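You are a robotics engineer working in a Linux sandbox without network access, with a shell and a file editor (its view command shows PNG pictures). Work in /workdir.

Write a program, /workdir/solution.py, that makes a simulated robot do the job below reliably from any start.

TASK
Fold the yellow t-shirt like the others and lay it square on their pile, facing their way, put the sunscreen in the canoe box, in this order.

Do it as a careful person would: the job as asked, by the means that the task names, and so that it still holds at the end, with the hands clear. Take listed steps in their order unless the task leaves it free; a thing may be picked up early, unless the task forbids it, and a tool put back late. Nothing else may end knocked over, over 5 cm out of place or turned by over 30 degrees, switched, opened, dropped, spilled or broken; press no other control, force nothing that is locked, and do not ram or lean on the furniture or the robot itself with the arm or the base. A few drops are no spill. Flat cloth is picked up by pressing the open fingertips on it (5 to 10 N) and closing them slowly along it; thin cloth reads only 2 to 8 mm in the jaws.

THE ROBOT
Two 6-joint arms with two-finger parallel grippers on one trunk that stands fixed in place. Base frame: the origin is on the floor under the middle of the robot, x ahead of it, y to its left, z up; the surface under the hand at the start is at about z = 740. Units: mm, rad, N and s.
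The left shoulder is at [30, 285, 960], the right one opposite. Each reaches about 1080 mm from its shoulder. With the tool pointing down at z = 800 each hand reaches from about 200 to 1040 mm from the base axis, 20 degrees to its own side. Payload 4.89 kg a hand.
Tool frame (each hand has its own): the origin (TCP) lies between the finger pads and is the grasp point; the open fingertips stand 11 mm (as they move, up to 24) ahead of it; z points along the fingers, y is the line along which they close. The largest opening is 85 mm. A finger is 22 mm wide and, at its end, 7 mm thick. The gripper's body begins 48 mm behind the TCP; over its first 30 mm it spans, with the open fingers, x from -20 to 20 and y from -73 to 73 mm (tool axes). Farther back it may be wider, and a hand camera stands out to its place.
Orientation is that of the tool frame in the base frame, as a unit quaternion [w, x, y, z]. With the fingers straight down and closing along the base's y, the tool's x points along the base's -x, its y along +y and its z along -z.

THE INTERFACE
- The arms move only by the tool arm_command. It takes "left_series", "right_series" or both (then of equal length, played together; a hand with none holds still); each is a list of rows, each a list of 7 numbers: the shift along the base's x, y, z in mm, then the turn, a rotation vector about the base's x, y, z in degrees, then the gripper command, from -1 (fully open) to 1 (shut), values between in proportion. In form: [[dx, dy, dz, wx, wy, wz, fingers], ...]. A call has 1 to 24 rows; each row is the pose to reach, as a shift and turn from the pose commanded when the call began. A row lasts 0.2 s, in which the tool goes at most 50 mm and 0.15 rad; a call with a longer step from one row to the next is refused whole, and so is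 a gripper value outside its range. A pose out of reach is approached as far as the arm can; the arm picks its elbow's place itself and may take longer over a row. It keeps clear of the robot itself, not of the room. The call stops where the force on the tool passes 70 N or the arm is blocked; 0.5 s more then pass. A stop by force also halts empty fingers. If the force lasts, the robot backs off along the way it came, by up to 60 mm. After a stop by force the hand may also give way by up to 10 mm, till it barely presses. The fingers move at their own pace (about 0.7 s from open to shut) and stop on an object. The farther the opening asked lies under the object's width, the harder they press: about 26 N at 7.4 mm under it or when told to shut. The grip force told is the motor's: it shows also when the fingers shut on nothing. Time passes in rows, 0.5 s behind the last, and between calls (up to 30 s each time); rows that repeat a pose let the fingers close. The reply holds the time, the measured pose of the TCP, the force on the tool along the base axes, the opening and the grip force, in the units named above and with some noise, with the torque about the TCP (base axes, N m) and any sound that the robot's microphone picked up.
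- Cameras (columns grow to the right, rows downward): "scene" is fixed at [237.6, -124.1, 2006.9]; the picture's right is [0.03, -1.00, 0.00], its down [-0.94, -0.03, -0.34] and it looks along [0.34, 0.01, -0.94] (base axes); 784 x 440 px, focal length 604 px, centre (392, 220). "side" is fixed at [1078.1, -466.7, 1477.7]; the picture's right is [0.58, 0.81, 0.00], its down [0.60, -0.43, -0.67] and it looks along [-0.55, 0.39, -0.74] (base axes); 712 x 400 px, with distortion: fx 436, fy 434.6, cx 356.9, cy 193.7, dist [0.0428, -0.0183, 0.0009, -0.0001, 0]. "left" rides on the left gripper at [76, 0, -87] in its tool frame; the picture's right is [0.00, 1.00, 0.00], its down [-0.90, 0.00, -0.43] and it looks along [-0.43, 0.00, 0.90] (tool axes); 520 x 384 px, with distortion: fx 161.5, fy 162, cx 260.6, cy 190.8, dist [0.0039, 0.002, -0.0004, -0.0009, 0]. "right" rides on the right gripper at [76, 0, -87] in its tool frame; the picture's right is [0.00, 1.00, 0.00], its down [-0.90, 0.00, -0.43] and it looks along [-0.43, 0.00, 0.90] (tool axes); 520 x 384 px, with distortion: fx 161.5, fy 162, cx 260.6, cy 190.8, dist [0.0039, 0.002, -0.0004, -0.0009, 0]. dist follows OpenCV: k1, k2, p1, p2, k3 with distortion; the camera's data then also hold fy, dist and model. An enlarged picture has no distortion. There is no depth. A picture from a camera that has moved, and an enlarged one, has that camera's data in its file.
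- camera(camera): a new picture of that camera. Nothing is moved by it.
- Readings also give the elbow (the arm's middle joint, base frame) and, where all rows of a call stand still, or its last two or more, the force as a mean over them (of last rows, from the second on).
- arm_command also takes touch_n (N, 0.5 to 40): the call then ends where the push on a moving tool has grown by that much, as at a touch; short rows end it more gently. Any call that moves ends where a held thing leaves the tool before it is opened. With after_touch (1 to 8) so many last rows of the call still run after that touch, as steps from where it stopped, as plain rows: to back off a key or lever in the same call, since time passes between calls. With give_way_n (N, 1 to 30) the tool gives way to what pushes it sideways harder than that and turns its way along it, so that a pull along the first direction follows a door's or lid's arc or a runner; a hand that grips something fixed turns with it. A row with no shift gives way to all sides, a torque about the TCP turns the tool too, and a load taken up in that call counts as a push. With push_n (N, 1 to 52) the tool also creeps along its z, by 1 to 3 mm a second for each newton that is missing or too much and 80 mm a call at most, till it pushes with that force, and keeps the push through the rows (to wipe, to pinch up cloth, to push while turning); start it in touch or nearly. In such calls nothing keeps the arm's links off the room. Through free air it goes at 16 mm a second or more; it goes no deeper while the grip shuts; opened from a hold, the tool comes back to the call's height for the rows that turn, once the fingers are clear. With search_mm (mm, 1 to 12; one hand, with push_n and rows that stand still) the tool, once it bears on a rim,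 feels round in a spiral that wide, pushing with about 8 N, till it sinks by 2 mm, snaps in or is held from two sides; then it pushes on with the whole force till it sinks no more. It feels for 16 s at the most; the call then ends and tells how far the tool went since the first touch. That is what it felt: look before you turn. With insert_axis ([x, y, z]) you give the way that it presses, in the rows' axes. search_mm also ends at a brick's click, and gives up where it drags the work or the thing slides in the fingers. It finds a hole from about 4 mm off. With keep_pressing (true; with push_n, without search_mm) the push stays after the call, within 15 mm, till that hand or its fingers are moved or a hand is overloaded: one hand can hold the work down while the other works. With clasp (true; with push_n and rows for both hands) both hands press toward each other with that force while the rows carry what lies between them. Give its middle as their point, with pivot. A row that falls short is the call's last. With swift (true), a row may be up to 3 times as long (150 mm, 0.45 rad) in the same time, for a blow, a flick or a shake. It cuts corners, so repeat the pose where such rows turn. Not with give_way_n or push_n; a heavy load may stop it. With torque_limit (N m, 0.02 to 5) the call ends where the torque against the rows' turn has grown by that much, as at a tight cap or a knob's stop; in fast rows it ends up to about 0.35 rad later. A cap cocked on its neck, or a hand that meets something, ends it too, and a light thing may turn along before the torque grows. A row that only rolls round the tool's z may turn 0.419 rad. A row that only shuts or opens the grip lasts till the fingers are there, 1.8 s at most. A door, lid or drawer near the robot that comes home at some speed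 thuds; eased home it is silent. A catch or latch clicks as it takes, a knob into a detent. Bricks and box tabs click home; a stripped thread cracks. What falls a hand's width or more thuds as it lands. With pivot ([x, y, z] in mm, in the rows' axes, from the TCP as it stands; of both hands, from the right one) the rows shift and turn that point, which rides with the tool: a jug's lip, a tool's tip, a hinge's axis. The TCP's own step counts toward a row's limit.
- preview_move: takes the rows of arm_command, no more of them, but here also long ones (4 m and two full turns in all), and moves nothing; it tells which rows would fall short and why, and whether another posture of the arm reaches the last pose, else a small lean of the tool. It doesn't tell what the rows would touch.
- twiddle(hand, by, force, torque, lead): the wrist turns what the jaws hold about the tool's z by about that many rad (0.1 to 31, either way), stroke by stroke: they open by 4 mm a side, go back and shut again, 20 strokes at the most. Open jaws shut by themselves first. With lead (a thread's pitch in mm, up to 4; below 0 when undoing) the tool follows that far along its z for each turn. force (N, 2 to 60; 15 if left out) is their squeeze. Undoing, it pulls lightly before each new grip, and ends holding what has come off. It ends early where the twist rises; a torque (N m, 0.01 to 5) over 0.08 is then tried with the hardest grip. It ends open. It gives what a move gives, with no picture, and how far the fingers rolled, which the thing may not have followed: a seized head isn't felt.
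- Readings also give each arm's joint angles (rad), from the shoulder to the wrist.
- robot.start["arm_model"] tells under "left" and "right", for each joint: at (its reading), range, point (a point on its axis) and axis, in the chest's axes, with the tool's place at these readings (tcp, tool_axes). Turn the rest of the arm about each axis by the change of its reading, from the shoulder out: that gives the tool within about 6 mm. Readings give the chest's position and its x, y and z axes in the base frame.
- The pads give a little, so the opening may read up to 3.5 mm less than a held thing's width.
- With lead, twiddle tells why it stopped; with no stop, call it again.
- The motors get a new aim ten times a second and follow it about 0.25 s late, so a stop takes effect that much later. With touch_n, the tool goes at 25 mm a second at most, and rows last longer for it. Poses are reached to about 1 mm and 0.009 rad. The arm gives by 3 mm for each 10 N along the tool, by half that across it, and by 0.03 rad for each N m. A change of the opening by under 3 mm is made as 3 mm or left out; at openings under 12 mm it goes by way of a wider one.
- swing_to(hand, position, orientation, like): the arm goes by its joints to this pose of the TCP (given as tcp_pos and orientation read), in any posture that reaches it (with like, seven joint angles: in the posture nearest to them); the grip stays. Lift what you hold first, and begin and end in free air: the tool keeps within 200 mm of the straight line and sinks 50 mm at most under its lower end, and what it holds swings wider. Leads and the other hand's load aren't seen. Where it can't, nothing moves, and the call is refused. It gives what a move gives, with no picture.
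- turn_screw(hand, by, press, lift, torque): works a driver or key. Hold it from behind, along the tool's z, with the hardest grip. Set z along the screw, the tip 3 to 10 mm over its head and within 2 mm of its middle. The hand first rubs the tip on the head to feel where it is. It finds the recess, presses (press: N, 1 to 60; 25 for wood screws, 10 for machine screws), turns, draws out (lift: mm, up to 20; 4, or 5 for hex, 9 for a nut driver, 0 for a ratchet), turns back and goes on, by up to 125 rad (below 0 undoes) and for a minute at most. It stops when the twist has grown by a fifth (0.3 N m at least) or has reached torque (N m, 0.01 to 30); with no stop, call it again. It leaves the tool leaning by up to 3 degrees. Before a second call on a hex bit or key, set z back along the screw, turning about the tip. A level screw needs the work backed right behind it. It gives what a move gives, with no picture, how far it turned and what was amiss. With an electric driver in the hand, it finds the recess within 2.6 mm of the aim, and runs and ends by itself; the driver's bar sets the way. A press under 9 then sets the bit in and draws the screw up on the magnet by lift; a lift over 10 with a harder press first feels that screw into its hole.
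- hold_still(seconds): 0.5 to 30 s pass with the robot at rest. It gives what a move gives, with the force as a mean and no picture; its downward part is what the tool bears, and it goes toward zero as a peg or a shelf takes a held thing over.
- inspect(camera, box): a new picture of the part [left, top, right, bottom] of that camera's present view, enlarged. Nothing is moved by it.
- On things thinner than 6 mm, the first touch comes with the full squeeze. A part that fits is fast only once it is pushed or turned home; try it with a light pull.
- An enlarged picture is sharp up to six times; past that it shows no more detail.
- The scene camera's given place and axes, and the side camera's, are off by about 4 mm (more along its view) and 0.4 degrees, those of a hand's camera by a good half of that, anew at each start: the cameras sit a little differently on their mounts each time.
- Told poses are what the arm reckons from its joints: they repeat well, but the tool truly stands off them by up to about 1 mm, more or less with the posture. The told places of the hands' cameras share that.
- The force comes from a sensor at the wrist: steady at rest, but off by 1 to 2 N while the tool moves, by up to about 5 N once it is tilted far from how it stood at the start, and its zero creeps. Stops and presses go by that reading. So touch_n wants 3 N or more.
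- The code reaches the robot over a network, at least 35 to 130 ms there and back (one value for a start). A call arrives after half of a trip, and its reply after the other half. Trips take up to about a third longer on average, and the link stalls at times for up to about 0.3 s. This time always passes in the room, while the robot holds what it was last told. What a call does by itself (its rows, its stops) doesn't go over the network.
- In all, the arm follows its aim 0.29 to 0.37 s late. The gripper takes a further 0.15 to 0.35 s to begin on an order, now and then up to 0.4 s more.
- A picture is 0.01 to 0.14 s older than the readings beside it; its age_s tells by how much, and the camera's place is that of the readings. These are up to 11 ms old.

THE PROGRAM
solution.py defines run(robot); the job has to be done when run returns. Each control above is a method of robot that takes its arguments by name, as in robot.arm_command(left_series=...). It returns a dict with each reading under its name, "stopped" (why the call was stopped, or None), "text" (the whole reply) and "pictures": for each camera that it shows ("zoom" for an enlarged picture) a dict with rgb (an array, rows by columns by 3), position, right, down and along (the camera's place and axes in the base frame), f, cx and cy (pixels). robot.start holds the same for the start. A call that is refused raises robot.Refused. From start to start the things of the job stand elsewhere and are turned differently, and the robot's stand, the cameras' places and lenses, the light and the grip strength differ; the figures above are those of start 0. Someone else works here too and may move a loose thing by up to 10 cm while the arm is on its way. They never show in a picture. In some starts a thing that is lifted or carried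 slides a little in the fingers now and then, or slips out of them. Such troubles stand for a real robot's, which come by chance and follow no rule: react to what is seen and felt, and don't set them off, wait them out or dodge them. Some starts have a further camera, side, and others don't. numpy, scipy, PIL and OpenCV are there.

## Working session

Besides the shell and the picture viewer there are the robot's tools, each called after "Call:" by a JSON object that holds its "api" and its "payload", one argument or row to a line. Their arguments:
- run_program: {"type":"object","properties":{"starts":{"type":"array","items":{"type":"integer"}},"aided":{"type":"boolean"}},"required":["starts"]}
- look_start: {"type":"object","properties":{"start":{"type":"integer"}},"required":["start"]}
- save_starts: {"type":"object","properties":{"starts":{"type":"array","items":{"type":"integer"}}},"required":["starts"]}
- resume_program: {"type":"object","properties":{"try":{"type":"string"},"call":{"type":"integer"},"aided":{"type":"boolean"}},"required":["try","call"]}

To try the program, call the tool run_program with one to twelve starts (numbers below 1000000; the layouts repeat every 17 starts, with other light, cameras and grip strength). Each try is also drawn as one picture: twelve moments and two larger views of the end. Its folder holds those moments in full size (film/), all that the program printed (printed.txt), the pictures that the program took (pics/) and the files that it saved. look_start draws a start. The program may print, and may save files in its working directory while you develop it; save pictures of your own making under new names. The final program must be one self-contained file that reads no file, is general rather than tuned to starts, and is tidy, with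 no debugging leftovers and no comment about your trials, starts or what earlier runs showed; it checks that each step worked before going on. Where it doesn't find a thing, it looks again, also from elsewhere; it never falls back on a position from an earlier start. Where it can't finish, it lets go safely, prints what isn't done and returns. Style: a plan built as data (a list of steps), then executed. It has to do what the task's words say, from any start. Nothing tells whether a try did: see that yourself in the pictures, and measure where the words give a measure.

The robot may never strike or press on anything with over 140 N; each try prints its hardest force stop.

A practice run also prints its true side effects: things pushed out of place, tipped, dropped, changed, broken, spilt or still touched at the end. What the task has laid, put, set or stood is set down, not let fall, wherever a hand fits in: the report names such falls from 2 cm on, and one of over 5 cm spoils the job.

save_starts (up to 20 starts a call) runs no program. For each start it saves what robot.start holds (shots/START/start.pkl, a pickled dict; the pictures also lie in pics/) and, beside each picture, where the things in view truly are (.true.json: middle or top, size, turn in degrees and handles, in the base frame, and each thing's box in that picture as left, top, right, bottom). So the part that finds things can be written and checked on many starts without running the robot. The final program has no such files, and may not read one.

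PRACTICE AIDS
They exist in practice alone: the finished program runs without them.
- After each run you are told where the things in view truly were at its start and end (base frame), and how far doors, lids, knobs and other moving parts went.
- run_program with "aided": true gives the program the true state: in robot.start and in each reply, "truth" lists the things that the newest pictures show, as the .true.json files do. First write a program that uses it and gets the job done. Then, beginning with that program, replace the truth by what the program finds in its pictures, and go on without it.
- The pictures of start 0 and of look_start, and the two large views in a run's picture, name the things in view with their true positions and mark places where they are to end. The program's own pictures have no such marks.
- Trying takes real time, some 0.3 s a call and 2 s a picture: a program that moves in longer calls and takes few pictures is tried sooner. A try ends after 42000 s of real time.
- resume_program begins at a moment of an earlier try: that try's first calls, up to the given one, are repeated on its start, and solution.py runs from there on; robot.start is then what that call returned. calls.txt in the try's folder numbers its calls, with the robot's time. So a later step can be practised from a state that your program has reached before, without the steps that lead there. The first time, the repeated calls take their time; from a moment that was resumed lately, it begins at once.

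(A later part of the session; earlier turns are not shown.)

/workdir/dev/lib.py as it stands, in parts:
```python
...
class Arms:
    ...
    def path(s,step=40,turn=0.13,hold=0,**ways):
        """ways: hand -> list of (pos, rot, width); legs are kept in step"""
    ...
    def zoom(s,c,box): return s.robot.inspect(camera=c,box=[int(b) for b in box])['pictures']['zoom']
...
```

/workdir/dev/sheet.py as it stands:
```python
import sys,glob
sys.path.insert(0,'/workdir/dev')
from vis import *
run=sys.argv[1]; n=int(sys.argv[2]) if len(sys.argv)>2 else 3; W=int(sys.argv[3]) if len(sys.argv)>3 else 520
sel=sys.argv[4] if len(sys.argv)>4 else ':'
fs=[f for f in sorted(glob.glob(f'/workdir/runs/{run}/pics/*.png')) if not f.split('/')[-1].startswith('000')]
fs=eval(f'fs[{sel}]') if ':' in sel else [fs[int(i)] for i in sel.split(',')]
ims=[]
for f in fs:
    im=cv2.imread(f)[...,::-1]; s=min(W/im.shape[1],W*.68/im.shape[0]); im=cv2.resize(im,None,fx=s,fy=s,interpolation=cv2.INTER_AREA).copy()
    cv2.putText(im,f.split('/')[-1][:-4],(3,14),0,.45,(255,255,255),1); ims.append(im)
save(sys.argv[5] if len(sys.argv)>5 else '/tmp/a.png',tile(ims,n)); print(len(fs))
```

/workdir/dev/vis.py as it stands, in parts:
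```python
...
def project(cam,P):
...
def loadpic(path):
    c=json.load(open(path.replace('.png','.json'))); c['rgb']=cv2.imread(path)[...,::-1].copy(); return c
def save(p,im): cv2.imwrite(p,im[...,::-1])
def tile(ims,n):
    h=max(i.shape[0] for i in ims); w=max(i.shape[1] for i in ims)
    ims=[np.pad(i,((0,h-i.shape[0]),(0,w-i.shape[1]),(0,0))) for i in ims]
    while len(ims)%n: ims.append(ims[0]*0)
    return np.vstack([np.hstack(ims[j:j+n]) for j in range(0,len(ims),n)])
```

View /tmp/a.png

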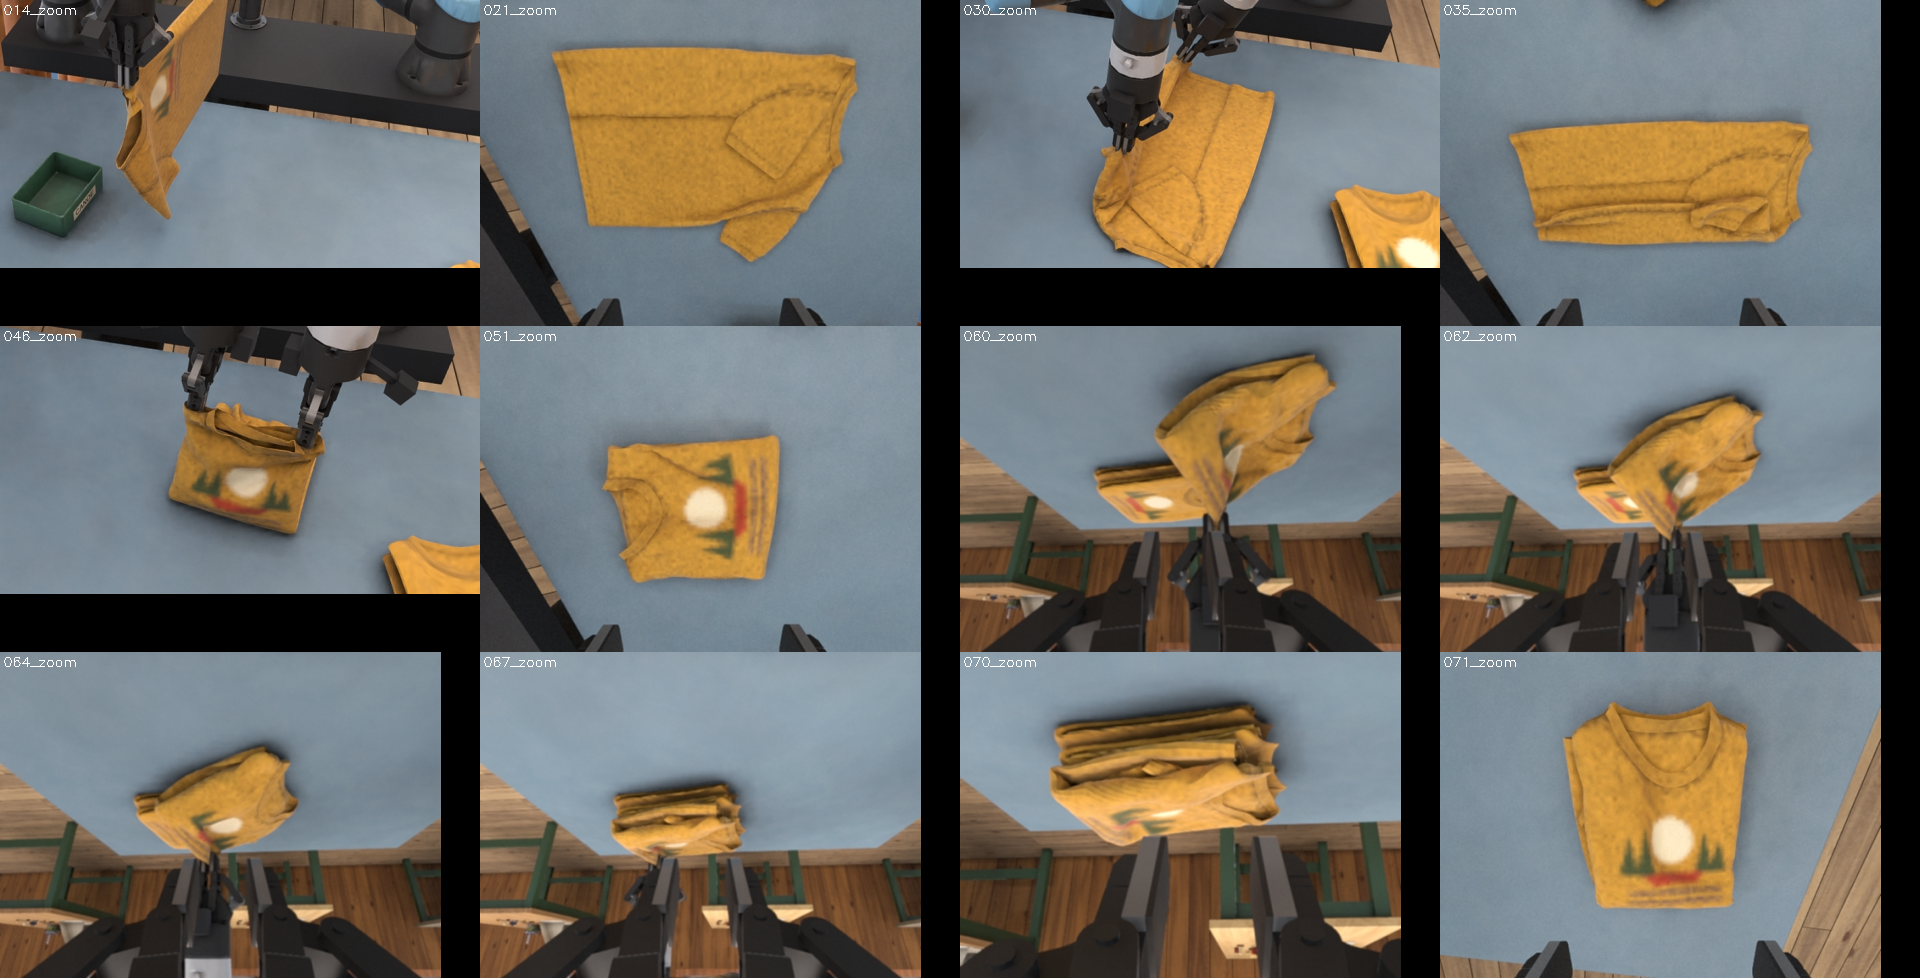

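```bash
cd /workdir; for s in 17 68 71 54; do echo == $s; grep -v "^{" runs/008_start$s/log.txt | cut -c1-170; done; python3 dev/sheet.py 008_start17 5 384 : /tmp/a.png;python3 dev/sheet.py 008_start68 4 400 : /tmp/b.png;python3 dev/sheet.py 008_start71 5 384 : /tmp/c.png
```

```text
== 17
VAR b side
pinched t=14.6  | l [932, 153, 766] F[-1, 0, 6] w3.4 g36.5 | r [545, 179, 767] F[2, -1, 8] w3.0 g29.1
lifted t=17.4  | l [848, 189, 990] F[-1, 0, -1] w3.4 g36.1 | r [476, 65, 990] F[1, 1, -1] w3.0 g29.1
turned t=24.6  | l [292, -22, 1129] F[2, 0, 0] w3.0 g36.0 | r [683, -105, 1129] F[-1, 0, 0] w2.7 g29.1
laid t=31.3  | l [365, 320, 784] F[1, 0, 0] w3.0 g35.7 | r [753, 233, 783] F[-1, 2, 0] w2.7 g28.6
released t=33.7  | l [365, 320, 854] F[0, 0, 0] w24.3 g0.0 | r [746, 226, 852] F[1, 1, 0] w23.9 g0.1
time 695.1262264251709
psi -11.16380206640201
!!! SHORT left 140 clock: 42.4 | left_tcp_pos: [418.6, 103.0, 945.9] | left_orientation: [-0.004, 0.984, -0.18, 0.0] | left_force: [0.2, 0.1, 0.4] | left_wrist_torque: [-
!!! SHORT right 215 clock: 44.1 | left_tcp_pos: [416.6, 102.4, 945.2] | left_orientation: [-0.005, 0.983, -0.184, 0.0] | left_force: [-0.1, 0.3, 0.0] | left_wrist_torque:
!!! SHORT left 196 clock: 44.1 | left_tcp_pos: [416.6, 102.4, 945.2] | left_orientation: [-0.005, 0.983, -0.184, 0.0] | left_force: [-0.1, 0.3, 0.0] | left_wrist_torque: 
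pinched t=47.9  | l [432, 98, 928] F[0, 0, 0] w0.0 g29.0 | r [634, -165, 881] F[0, 1, 0] w0.0 g26.9
!!! SHORT left 115 clock: 48.9 | left_tcp_pos: [432.1, 97.6, 928.6] | left_orientation: [-0.005, 0.984, -0.181, 0.0] | left_force: [0.1, -0.1, 0.3] | left_wrist_torque: [
!!! SHORT right 99 clock: 48.9 | left_tcp_pos: [432.1, 97.6, 928.6] | left_orientation: [-0.005, 0.984, -0.181, 0.0] | left_force: [0.1, -0.1, 0.3] | left_wrist_torque: [
mid t=48.9  | l [432, 98, 929] F[0, 0, 0] w0.0 g28.6 | r [633, -165, 874] F[0, 1, 0] w0.0 g26.2
!!! SHORT left 205 clock: 50.0 | left_tcp_pos: [432.0, 97.6, 928.6] | left_orientation: [-0.005, 0.983, -0.181, 0.0] | left_force: [-0.2, 0.0, 0.3] | left_wrist_torque: [
!!! SHORT right 208 clock: 50.0 | left_tcp_pos: [432.0, 97.6, 928.6] | left_orientation: [-0.005, 0.983, -0.181, 0.0] | left_force: [-0.2, 0.0, 0.3] | left_wrist_torque: 
over t=50.0  | l [432, 98, 929] F[0, 0, 0] w0.0 g28.7 | r [636, -153, 874] F[0, 0, -1] w0.0 g26.9
released t=52.2  | l [431, 97, 998] F[0, 0, 0] w23.9 g0.0 | r [636, -153, 944] F[1, 1, -1] w23.9 g0.1
time 712.27579164505
strip -16.81313804250885 423.14417715717417
pinched t=63.4  | l [711, 174, 767] F[-2, 0, 8] w1.9 g5.1 | r [671, 40, 766] F[2, 1, 5] w3.4 g10.1
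wait t=65.0  | l [711, 174, 767] F[-2, 0, 8] w1.9 g4.9 | r [671, 40, 766] F[2, 0, 5] w3.4 g10.2
regrip t=68.4  | l [711, 174, 769] F[0, 0, 2] w1.9 g36.1 | r [671, 40, 766] F[2, 0, 6] w3.4 g10.5
mid t=72.2  | l [551, 225, 925] F[0, 0, 0] w1.9 g35.3 | r [508, 87, 927] F[1, 1, 0] w3.4 g10.0
!!! SHORT left 50 clock: 75.5 | left_tcp_pos: [392.3, 271.9, 833.4] | left_orientation: [0.163, 0.788, 0.582, 0.121] | left_force: [0.1, -0.7, 0.3] | left_wrist_torque: [
!!! SHORT right 46 clock: 75.5 | left_tcp_pos: [392.3, 271.9, 833.4] | left_orientation: [0.163, 0.788, 0.582, 0.121] | left_force: [0.1, -0.7, 0.3] | left_wrist_torque: 
over t=75.5  | l [392, 272, 833] F[0, -1, 0] w1.9 g35.8 | r [349, 135, 830] F[0, 2, -1] w3.4 g10.0
released t=77.9  | l [373, 278, 899] F[0, 0, 0] w23.9 g0.1 | r [330, 140, 895] F[0, 1, -2] w23.6 g0.1
time 1234.334213256836
package [522.5 179.5] -11.023455963743139 246.20307969456582
pinched t=86.5  | l [492, 185, 768] F[2, 0, 5] w4.2 g35.9 | r [399, -118, 965] F[0, 1, -1] w23.6 g0.0
released t=92.7  | l [849, 282, 858] F[0, 0, 0] w30.0 g0.0 | r [399, -118, 965] F[1, 0, -1] w23.6 g0.1
package [874.  293.5] 19.17900802581072 237.88999753559912
pinched t=103.5  | l [746, 342, 774] F[-2, 2, 7] w7.2 g29.5 | r [399, -118, 965] F[1, 1, -1] w23.6 g0.1
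path [[743, 358, 856], [730, 413, 874], [720, 469, 857], [712, 525, 843], [706, 581, 832]]
on pile t=112.2  | l [705, 600, 826] F[0, -1, 1] w6.8 g28.4 | r [690, 174, 973] F[3, 0, -1] w23.6 g0.1
released t=114.6  | l [705, 600, 896] F[0, 0, -1] w30.0 g0.0 | r [690, 174, 973] F[3, 0, -1] w23.6 g0.1
time 1962.834570646286
== 68
VAR c diag
pinched t=18.6  | l [932, 153, 766] F[0, 1, 7] w5.7 g3.3 | r [546, 179, 768] F[1, 0, 7] w2.9 g26.6
wait t=20.2  | l [932, 153, 766] F[0, 0, 7] w5.7 g3.4 | r [546, 179, 768] F[1, 0, 6] w2.9 g26.8
regrip t=23.8  | l [932, 153, 766] F[0, 0, 2] w3.6 g24.2 | r [546, 179, 768] F[1, 0, 7] w2.9 g27.0
lifted t=26.6  | l [849, 188, 989] F[0, 0, -1] w3.6 g23.7 | r [476, 66, 989] F[1, 0, 0] w2.9 g26.6
turned t=33.9  | l [293, -22, 1130] F[1, 0, 0] w3.1 g24.0 | r [684, -105, 1130] F[0, 0, -1] w2.9 g27.2
laid t=40.6  | l [365, 320, 784] F[1, -1, 0] w3.1 g24.4 | r [753, 233, 784] F[-1, 0, 0] w2.9 g26.9
released t=43.0  | l [365, 320, 855] F[0, 0, 0] w24.4 g0.0 | r [746, 226, 852] F[1, 0, -1] w23.9 g0.0
time 998.3152265548706
psi -14.481374744140194
pinched t=57.9  | l [325, 132, 766] F[1, 0, 7] w3.9 g8.2 | r [613, 33, 767] F[0, -1, 8] w3.1 g28.5
wait t=59.5  | l [325, 132, 766] F[1, 0, 7] w3.9 g8.6 | r [613, 33, 767] F[0, -1, 8] w3.1 g28.9
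regrip t=63.3  | l [325, 132, 767] F[0, -1, 1] w3.1 g28.6 | r [613, 33, 767] F[0, -1, 8] w3.1 g28.9
mid t=65.7  | l [338, 183, 820] F[0, -1, 0] w3.1 g28.7 | r [629, 101, 843] F[1, 0, 0] w3.1 g28.9
over t=68.2  | l [352, 235, 778] F[0, -1, 0] w3.1 g28.8 | r [648, 168, 782] F[0, 0, 0] w3.1 g28.5
released t=70.5  | l [359, 263, 838] F[0, -1, -1] w23.9 g0.0 | r [648, 168, 852] F[0, 0, 0] w23.9 g0.0
time 1422.6986768245697
strip -13.631094443421542 423.63790410361645
pinched t=80.8  | l [722, 241, 768] F[2, -1, 7] w3.6 g29.4 | r [690, 105, 769] F[4, -1, 7] w4.4 g7.6
wait t=82.5  | l [722, 241, 768] F[2, -1, 7] w3.6 g29.4 | r [690, 105, 769] F[4, 0, 7] w4.4 g7.3
regrip t=86.1  | l [722, 241, 768] F[2, -1, 7] w3.6 g28.7 | r [690, 105, 770] F[1, 0, 1] w3.6 g28.3
mid t=89.9  | l [558, 283, 927] F[1, -1, 0] w3.6 g28.8 | r [523, 143, 926] F[1, 0, -1] w3.6 g28.7
!!! SHORT left 58 clock: 93.2 | left_tcp_pos: [402.0, 320.9, 840.0] | left_orientation: [0.152, 0.772, 0.606, 0.122] | left_force: [1.3, -1.3, 0.7] | left_wrist_torque: [
!!! SHORT right 46 clock: 93.2 | left_tcp_pos: [402.0, 320.9, 840.0] | left_orientation: [0.152, 0.772, 0.606, 0.122] | left_force: [1.3, -1.3, 0.7] | left_wrist_torque: 
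over t=93.2  | l [402, 321, 840] F[1, -1, 1] w3.6 g28.2 | r [362, 183, 830] F[2, 1, 0] w3.1 g28.8
released t=95.6  | l [383, 325, 906] F[1, -1, 0] w23.7 g0.0 | r [342, 187, 895] F[3, 1, -2] w24.4 g0.0
time 1955.5369348526
package [522. 223.] -9.561664595711928 180.19926202554515
pinched t=104.8  | l [495, 283, 772] F[0, 0, 5] w5.2 g18.9 | r [426, -68, 964] F[1, 0, 0] w24.4 g0.1
path [[508, 292, 799], [553, 323, 825], [596, 358, 862], [637, 394, 874], [676, 433, 874], [712, 475, 856], [745, 519, 843], [774, 565, 832]]
on pile t=115.6  | l [782, 581, 826] F[0, -1, 0] w5.2 g17.9 | r [689, 174, 974] F[-1, 1, 1] w24.4 g0.0
released t=118.3  | l [782, 581, 896] F[0, 0, 0] w29.9 g0.1 | r [689, 174, 974] F[-1, 1, 1] w24.4 g0.0
time 2426.4602785110474
== 71
VAR c side
pinched t=21.9  | l [884, 189, 766] F[-2, 1, 7] w3.6 g34.9 | r [498, 147, 768] F[1, -1, 7] w3.3 g13.8
lifted t=24.7  | l [822, 222, 990] F[-2, 0, 0] w3.6 g34.5 | r [477, 35, 991] F[1, 0, 0] w3.3 g14.0
turned t=31.6  | l [292, -23, 1130] F[2, 0, 0] w3.6 g35.1 | r [684, -105, 1129] F[-1, 0, 0] w3.3 g13.4
laid t=38.1  | l [365, 320, 784] F[0, 0, 0] w3.6 g34.6 | r [752, 233, 784] F[-1, 0, 0] w3.3 g13.3
released t=40.3  | l [365, 320, 854] F[0, 0, 0] w23.8 g0.0 | r [745, 226, 853] F[-1, 1, 0] w24.4 g0.0
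time 901.9709463119507
psi -13.489641810345795
pinched t=53.9  | l [332, 126, 766] F[0, -1, 4] w3.3 g34.4 | r [624, 8, 766] F[0, -2, 8] w2.6 g4.8
wait t=55.4  | l [332, 126, 766] F[-1, 0, 11] w3.3 g35.0 | r [624, 8, 766] F[0, -1, 7] w2.6 g4.7
regrip t=62.6  | l [332, 126, 766] F[0, 0, 2] w3.3 g34.6 | r [623, 8, 767] F[0, 0, 3] w2.6 g14.6
mid t=64.9  | l [344, 178, 821] F[-1, 0, -1] w3.3 g34.4 | r [645, 99, 862] F[0, 0, 0] w2.6 g14.6
over t=67.3  | l [356, 228, 778] F[-2, 0, 0] w3.3 g35.3 | r [667, 188, 781] F[0, 0, 1] w2.6 g14.8
released t=69.6  | l [363, 256, 838] F[-1, -1, 0] w24.1 g0.1 | r [666, 188, 852] F[0, 0, 0] w24.1 g0.0
time 1421.1802170276642
strip -12.707113501316591 428.2046419946602
pinched t=80.3  | l [731, 242, 768] F[1, 0, 7] w4.0 g34.4 | r [700, 105, 769] F[1, 0, 7] w4.3 g6.0
wait t=81.8  | l [731, 242, 768] F[1, 0, 7] w4.0 g35.1 | r [700, 105, 769] F[2, 0, 7] w4.3 g6.1
regrip t=89.4  | l [731, 242, 768] F[0, 0, 8] w4.0 g34.7 | r [700, 105, 770] F[0, 0, 2] w2.6 g14.9
mid t=93.1  | l [564, 282, 929] F[0, 0, -1] w4.0 g35.0 | r [533, 142, 928] F[0, 0, 0] w2.6 g14.8
!!! SHORT left 55 clock: 96.3 | left_tcp_pos: [403.7, 318.3, 837.9] | left_orientation: [0.156, 0.765, 0.612, 0.122] | left_force: [-1.2, -1.1, 0.7] | left_wrist_torque: 
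!!! SHORT right 47 clock: 96.3 | left_tcp_pos: [403.7, 318.3, 837.9] | left_orientation: [0.156, 0.765, 0.612, 0.122] | left_force: [-1.2, -1.1, 0.7] | left_wrist_torque:
over t=96.3  | l [404, 318, 838] F[-1, -1, 1] w3.6 g34.6 | r [367, 179, 831] F[0, 0, -1] w2.6 g14.7
released t=98.7  | l [385, 323, 904] F[-1, 0, 1] w23.8 g0.1 | r [346, 183, 896] F[-1, 0, -1] w23.8 g0.1
time 2051.544299840927
package [538.5 223.5] -7.778345035907245 173.08084980063447
pinched t=107.8  | l [506, 228, 768] F[2, 0, 4] w4.3 g34.6 | r [436, -70, 964] F[0, 0, 0] w23.8 g0.0
released t=114.0  | l [776, 282, 857] F[0, 0, 0] w30.0 g0.0 | r [436, -70, 964] F[0, 0, 0] w23.8 g0.0
package [797. 281.] 4.502189492040975 169.94642006314592
pinched t=123.4  | l [688, 326, 770] F[-1, 2, 5] w5.6 g25.5 | r [436, -70, 964] F[0, 0, 0] w23.8 g0.1
path [[685, 342, 838], [674, 396, 874], [666, 450, 856], [662, 505, 843], [662, 560, 832]]
on pile t=131.1  | l [663, 578, 826] F[0, 0, 0] w5.6 g24.3 | r [606, 189, 973] F[-2, 1, 0] w23.8 g0.0
released t=133.7  | l [664, 578, 897] F[0, 0, 0] w30.4 g0.0 | r [606, 189, 973] F[-2, 1, 0] w23.8 g0.2
time 2635.30730009079
== 54
VAR b diag
pinched t=16.8  | l [884, 188, 767] F[-2, 0, 8] w6.1 g4.0 | r [498, 147, 768] F[0, -1, 6] w3.7 g11.3
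wait t=18.3  | l [884, 188, 767] F[-2, 0, 8] w6.1 g3.7 | r [498, 147, 768] F[1, -1, 6] w3.7 g11.3
regrip t=21.6  | l [884, 188, 768] F[-1, 0, 2] w3.7 g33.1 | r [498, 147, 768] F[0, -1, 6] w3.7 g11.3
lifted t=24.2  | l [823, 224, 990] F[-1, -1, 0] w3.7 g32.4 | r [476, 36, 990] F[1, 2, -1] w3.7 g11.2
turned t=31.2  | l [292, -22, 1129] F[1, 0, 0] w3.7 g33.0 | r [684, -106, 1129] F[-2, 0, -1] w3.1 g10.9
laid t=37.7  | l [365, 320, 784] F[1, -1, 0] w3.7 g32.8 | r [753, 234, 784] F[-1, 0, -1] w3.1 g10.5
released t=40.0  | l [365, 320, 854] F[0, 0, 0] w23.5 g0.0 | r [746, 226, 852] F[-1, 0, 0] w24.5 g0.0
time 945.7058584690094
psi -15.1679026389853
pinched t=56.2  | l [348, 112, 767] F[-1, 1, 7] w4.8 g9.4 | r [617, 26, 768] F[-1, 0, 6] w3.1 g33.2
wait t=57.7  | l [348, 112, 767] F[-1, 0, 7] w4.8 g9.8 | r [617, 26, 768] F[-1, -1, 7] w3.1 g32.5
regrip t=64.8  | l [348, 112, 768] F[0, 0, 1] w5.1 g3.2 | r [617, 26, 767] F[0, 0, 6] w3.1 g31.9
wait t=66.2  | l [348, 112, 768] F[0, 0, 1] w5.1 g2.8 | r [617, 26, 767] F[-1, 0, 6] w3.1 g33.2
regrip t=68.9  | l [349, 112, 767] F[0, 0, 3] w3.1 g28.8 | r [617, 27, 767] F[-1, 0, 7] w3.1 g32.9
mid t=71.2  | l [358, 181, 834] F[0, 1, 3] w3.1 g29.4 | r [635, 95, 844] F[0, 0, -1] w3.1 g32.9
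over t=73.5  | l [374, 247, 777] F[0, 1, 5] w3.1 g29.0 | r [654, 163, 782] F[0, 1, 0] w3.1 g32.6
released t=75.8  | l [382, 279, 835] F[0, 0, 4] w24.5 g0.0 | r [653, 163, 852] F[0, 0, 0] w24.1 g0.1
!!! SHORT left 123 clock: 79.1 | left_tcp_pos: [470.3, 232.3, 950.8] | left_orientation: [0.177, 0.975, -0.02, 0.136] | left_force: [2.3, -0.1, 2.3] | left_wrist_torque: 
!!! SHORT right 87 clock: 79.1 | left_tcp_pos: [470.3, 232.3, 950.8] | left_orientation: [0.177, 0.975, -0.02, 0.136] | left_force: [2.3, -0.1, 2.3] | left_wrist_torque: 
time 1534.864129781723
strip -17.925961467541082 420.7623649044434
!!! SHORT left 287 clock: 80.6 | left_tcp_pos: [471.3, 232.9, 950.6] | left_orientation: [0.177, 0.975, -0.019, 0.136] | left_force: [2.1, 0.3, 2.7] | left_wrist_torque: 
!!! SHORT right 59 clock: 80.6 | left_tcp_pos: [471.3, 232.9, 950.6] | left_orientation: [0.177, 0.975, -0.019, 0.136] | left_force: [2.1, 0.3, 2.7] | left_wrist_torque: 
!!! SHORT left 321 clock: 82.1 | left_tcp_pos: [472.7, 233.9, 949.4] | left_orientation: [0.177, 0.975, -0.019, 0.136] | left_force: [2.5, 0.1, 1.9] | left_wrist_torque: 
!!! SHORT right 109 clock: 82.1 | left_tcp_pos: [472.7, 233.9, 949.4] | left_orientation: [0.177, 0.975, -0.019, 0.136] | left_force: [2.5, 0.1, 1.9] | left_wrist_torque:
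pinched t=85.3  | l [457, 238, 944] F[2, 0, 2] w0.0 g26.3 | r [654, 56, 855] F[0, 0, 0] w0.0 g26.1
!!! SHORT left 117 clock: 86.2 | left_tcp_pos: [460.7, 238.2, 942.4] | left_orientation: [0.176, 0.975, -0.009, 0.134] | left_force: [2.3, 0.3, 2.0] | left_wrist_torque: 
!!! SHORT right 179 clock: 86.2 | left_tcp_pos: [460.7, 238.2, 942.4] | left_orientation: [0.176, 0.975, -0.009, 0.134] | left_force: [2.3, 0.3, 2.0] | left_wrist_torque:
mid t=86.2  | l [461, 238, 942] F[2, 0, 2] w0.0 g26.7 | r [656, 60, 852] F[-1, 1, 0] w0.0 g26.8
!!! SHORT left 198 clock: 87.2 | left_tcp_pos: [461.0, 239.5, 942.5] | left_orientation: [0.176, 0.975, -0.01, 0.133] | left_force: [1.9, 0.2, 2.2] | left_wrist_torque: [
!!! SHORT right 324 clock: 87.2 | left_tcp_pos: [461.0, 239.5, 942.5] | left_orientation: [0.176, 0.975, -0.01, 0.133] | left_force: [1.9, 0.2, 2.2] | left_wrist_torque: 
over t=87.2  | l [461, 240, 942] F[2, 0, 2] w0.0 g26.8 | r [639, 69, 858] F[0, 0, 0] w0.0 g26.6
released t=89.4  | l [448, 258, 1008] F[2, 0, 2] w24.1 g0.1 | r [638, 69, 929] F[0, 1, -1] w24.1 g0.0
!!! SHORT left 34 clock: 90.9 | left_tcp_pos: [446.9, 257.1, 1007.0] | left_orientation: [0.171, 0.977, 0.019, 0.126] | left_force: [2.0, -0.1, 2.1] | left_wrist_torque: 
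!!! SHORT right 236 clock: 90.9 | left_tcp_pos: [446.9, 257.1, 1007.0] | left_orientation: [0.171, 0.977, 0.019, 0.126] | left_force: [2.0, -0.1, 2.1] | left_wrist_torque
time 1546.264961719513
package [734. 157.] -17.925961467541082 161.91346429487137
!!! SHORT left 330 clock: 92.5 | left_tcp_pos: [448.1, 258.3, 1006.7] | left_orientation: [0.171, 0.977, 0.019, 0.125] | left_force: [2.1, 0.2, 2.1] | left_wrist_torque: 
!!! SHORT left 368 clock: 94.0 | left_tcp_pos: [448.4, 258.2, 1006.0] | left_orientation: [0.171, 0.977, 0.019, 0.125] | left_force: [2.0, 0.6, 2.1] | left_wrist_torque: 
pinched t=96.5  | l [437, 254, 1004] F[2, 0, 2] w18.0 g0.0 | r [615, 57, 932] F[0, 1, 0] w24.1 g0.0
wait t=98.5  | l [437, 254, 1004] F[2, 0, 2] w0.0 g26.4 | r [615, 57, 932] F[0, 1, 0] w24.1 g0.1
path [[711, 229, 799], [700, 283, 799], [671, 330, 831], [632, 369, 861], [593, 408, 874], [569, 458, 874], [565, 512, 874], [585, 563, 870], [630, 594, 849], [685, 596, 
13
12
13
```

View /tmp/a.png

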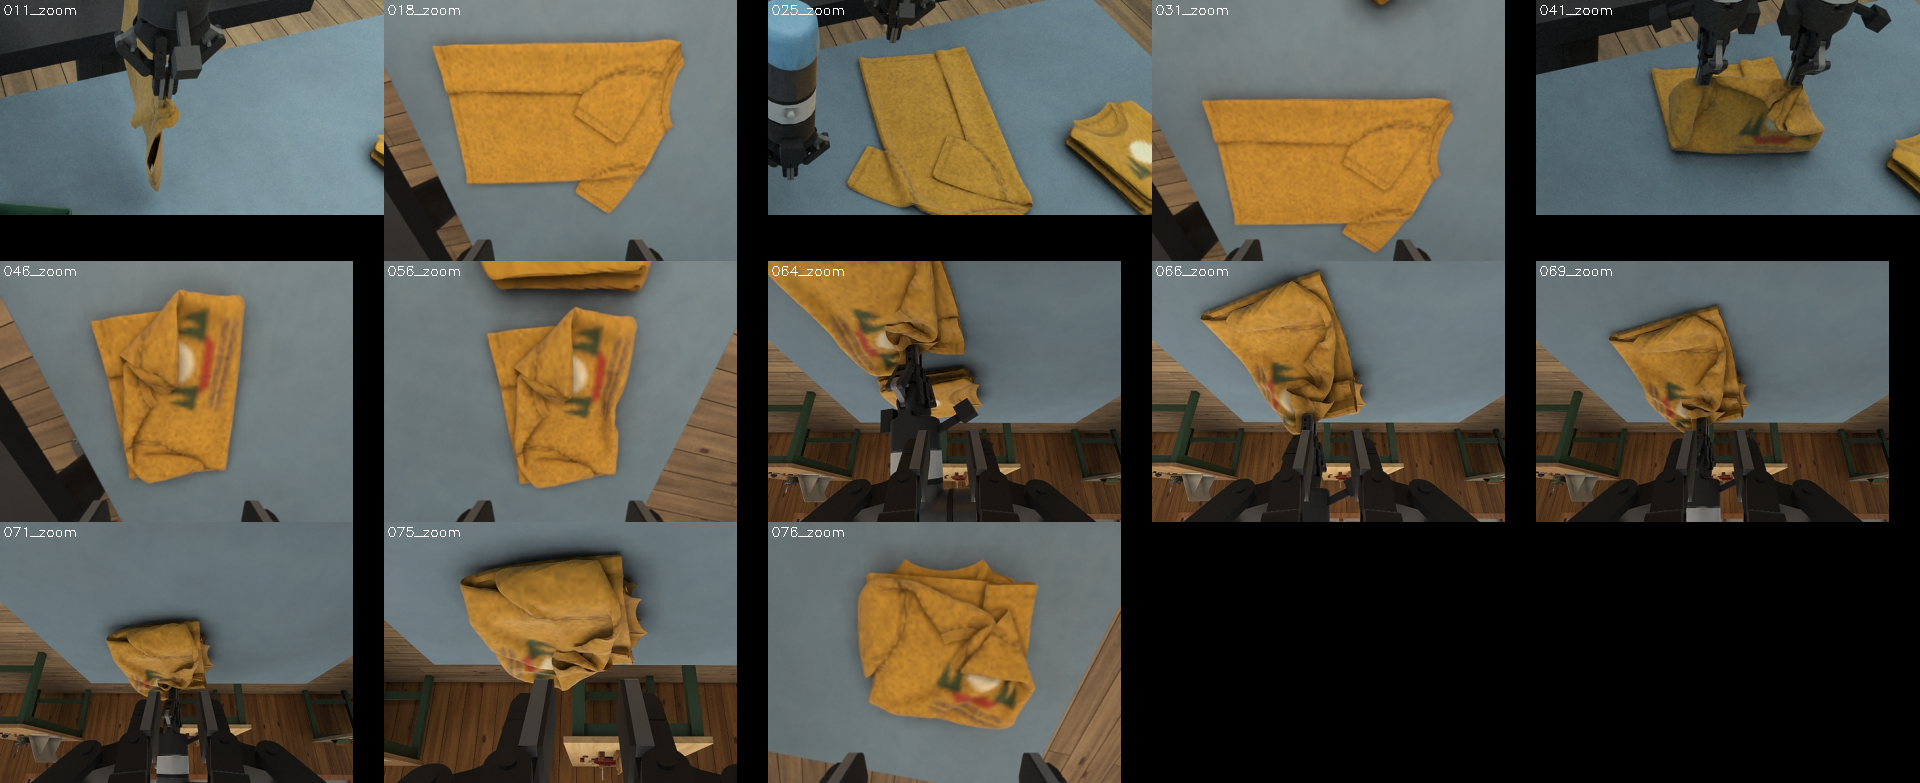

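View /tmp/b.png

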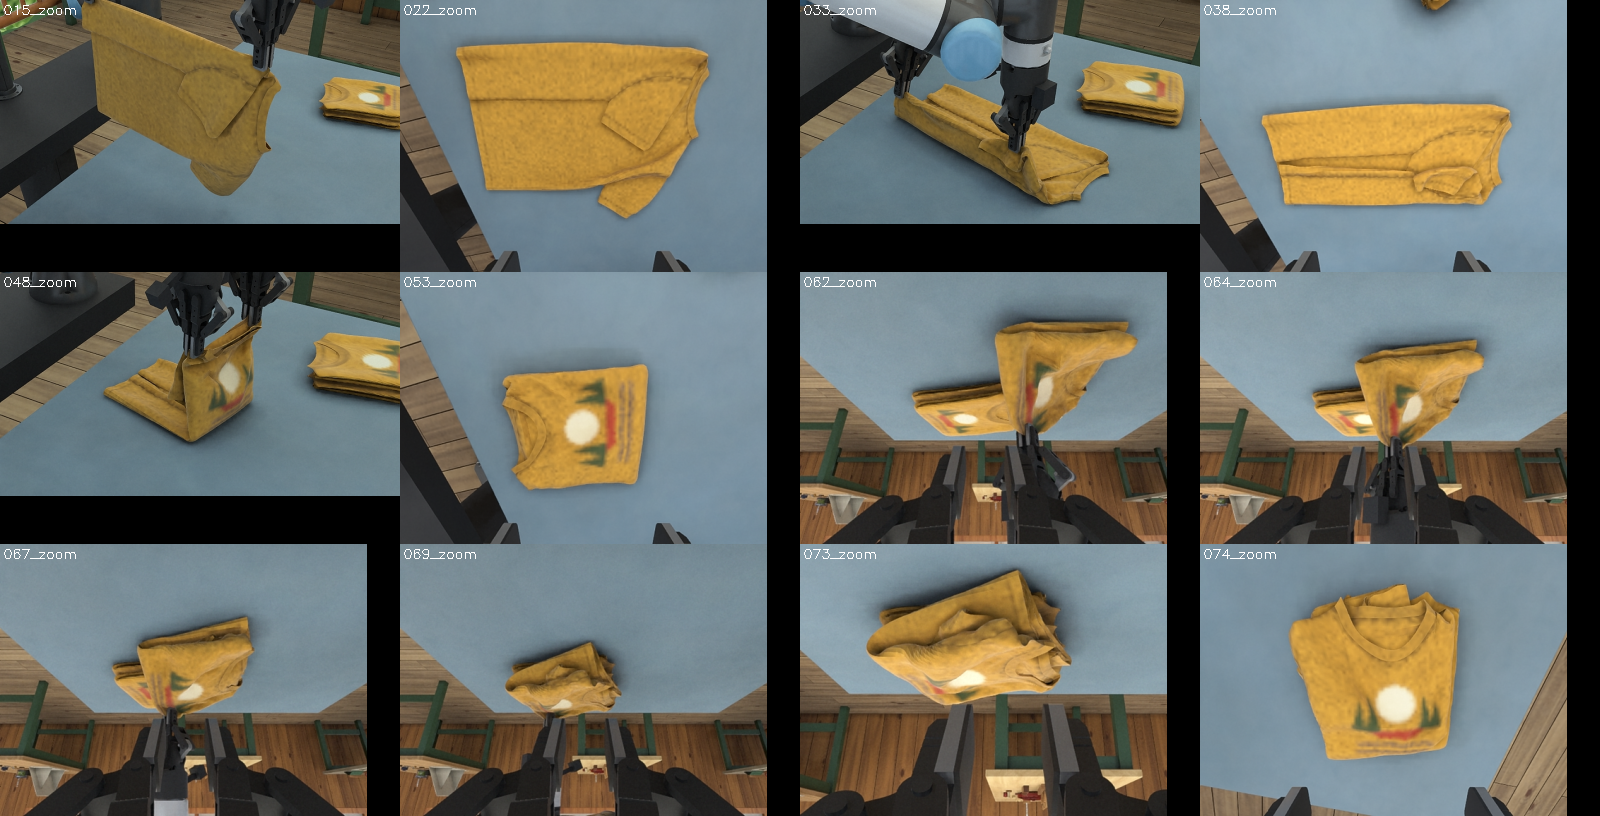

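View /tmp/c.png

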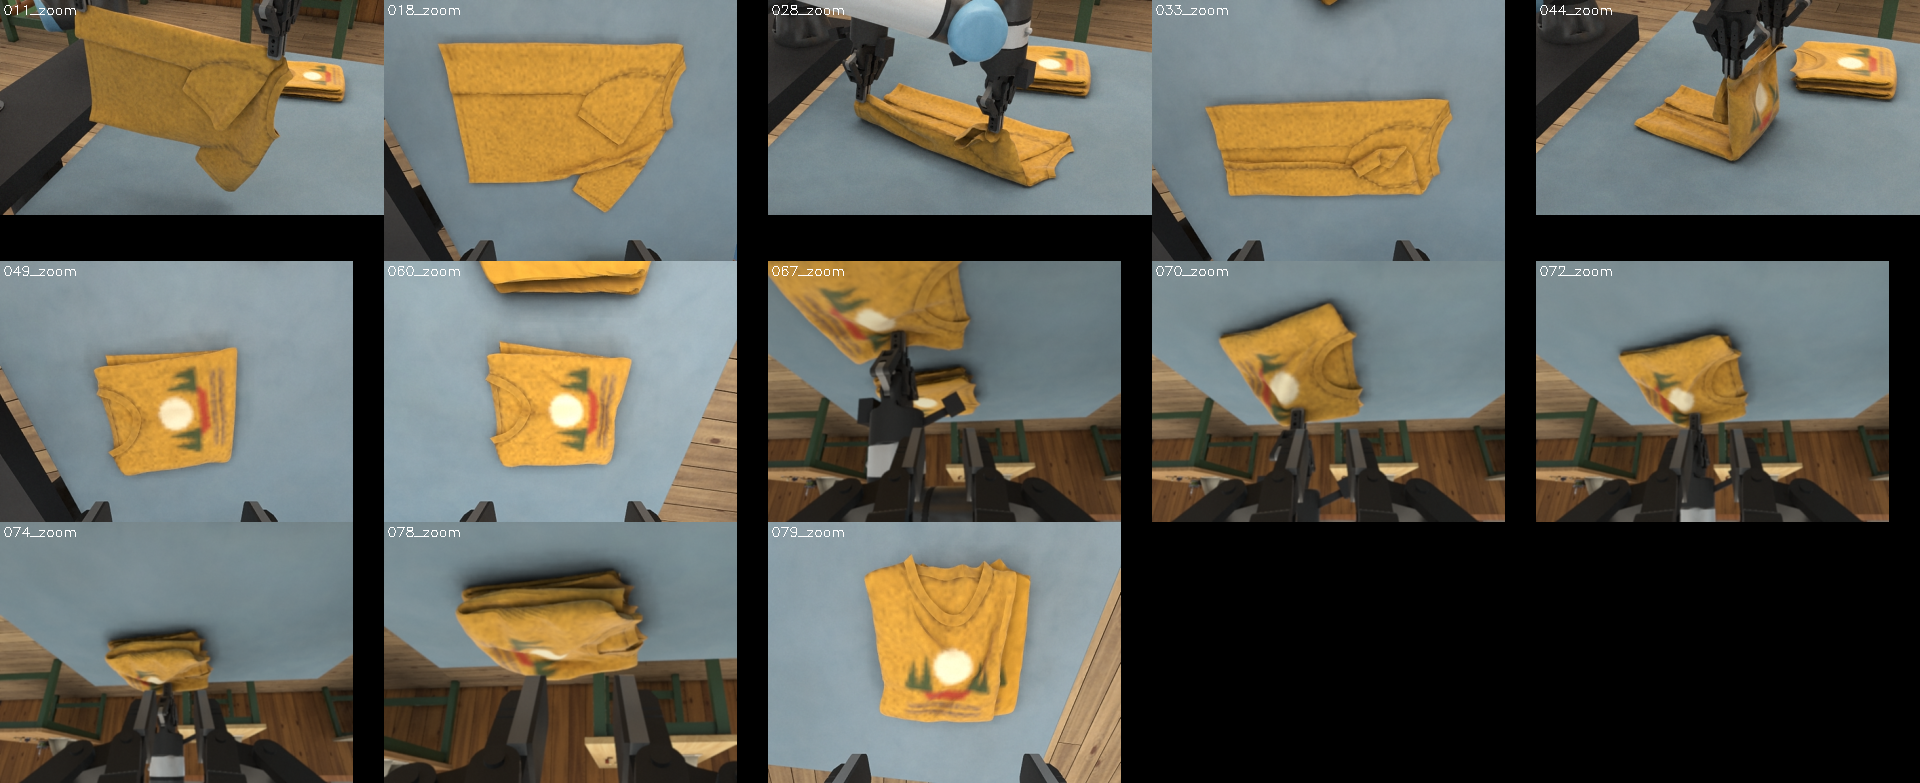

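```bash
cd /workdir
cat > dev/orth.py <<'E'
import sys,glob,re
sys.path.insert(0,'/workdir/dev')
from vis import *
def ortho_c(cam,c,psi,z,hl=280,hw=220,s=1.0):
    U=np.array([np.cos(np.radians(psi)),np.sin(np.radians(psi))]); W=np.array([-U[1],U[0]])
    a,b=np.meshgrid(np.arange(-hw,hw,s),np.arange(-hl,hl,s),indexing='ij')
    P=np.stack([c[0]+b*U[0]-a*W[0],c[1]+b*U[1]-a*W[1],np.full_like(a,z,dtype=float)],-1)
    uv=project(cam,P).astype(np.float32)
    return cv2.remap(cam['rgb'],uv[...,0],uv[...,1],cv2.INTER_CUBIC)
def ticks(im,hl,hw,s,step=50):
    im=im.copy()
    for x in range(-500,501,step):
        for y in range(-500,501,step):
            cv2.circle(im,(int((x+hl)/s),int((y+hw)/s)),1,(255,255,255) if x or y else (255,0,0),-1)
    return im
E
python3 - <<'E'
import sys
sys.path.insert(0,'/workdir/dev')
from orth import *
ims=[]
for s in (0,17,34,51,68,20,37,54,71):
    fs=sorted(glob.glob(f'/workdir/runs/008_start{s}/pics/*zoom.png'))
    cam=loadpic(fs[1]); im=ticks(ortho_c(cam,(550,170),-12,744,270,190,.9),270,190,.9)
    cv2.putText(im,str(s),(3,14),0,.5,(255,255,255),1); ims.append(im)
save('/tmp/a.png',tile(ims,3))
E
```

```text
(no output)
```

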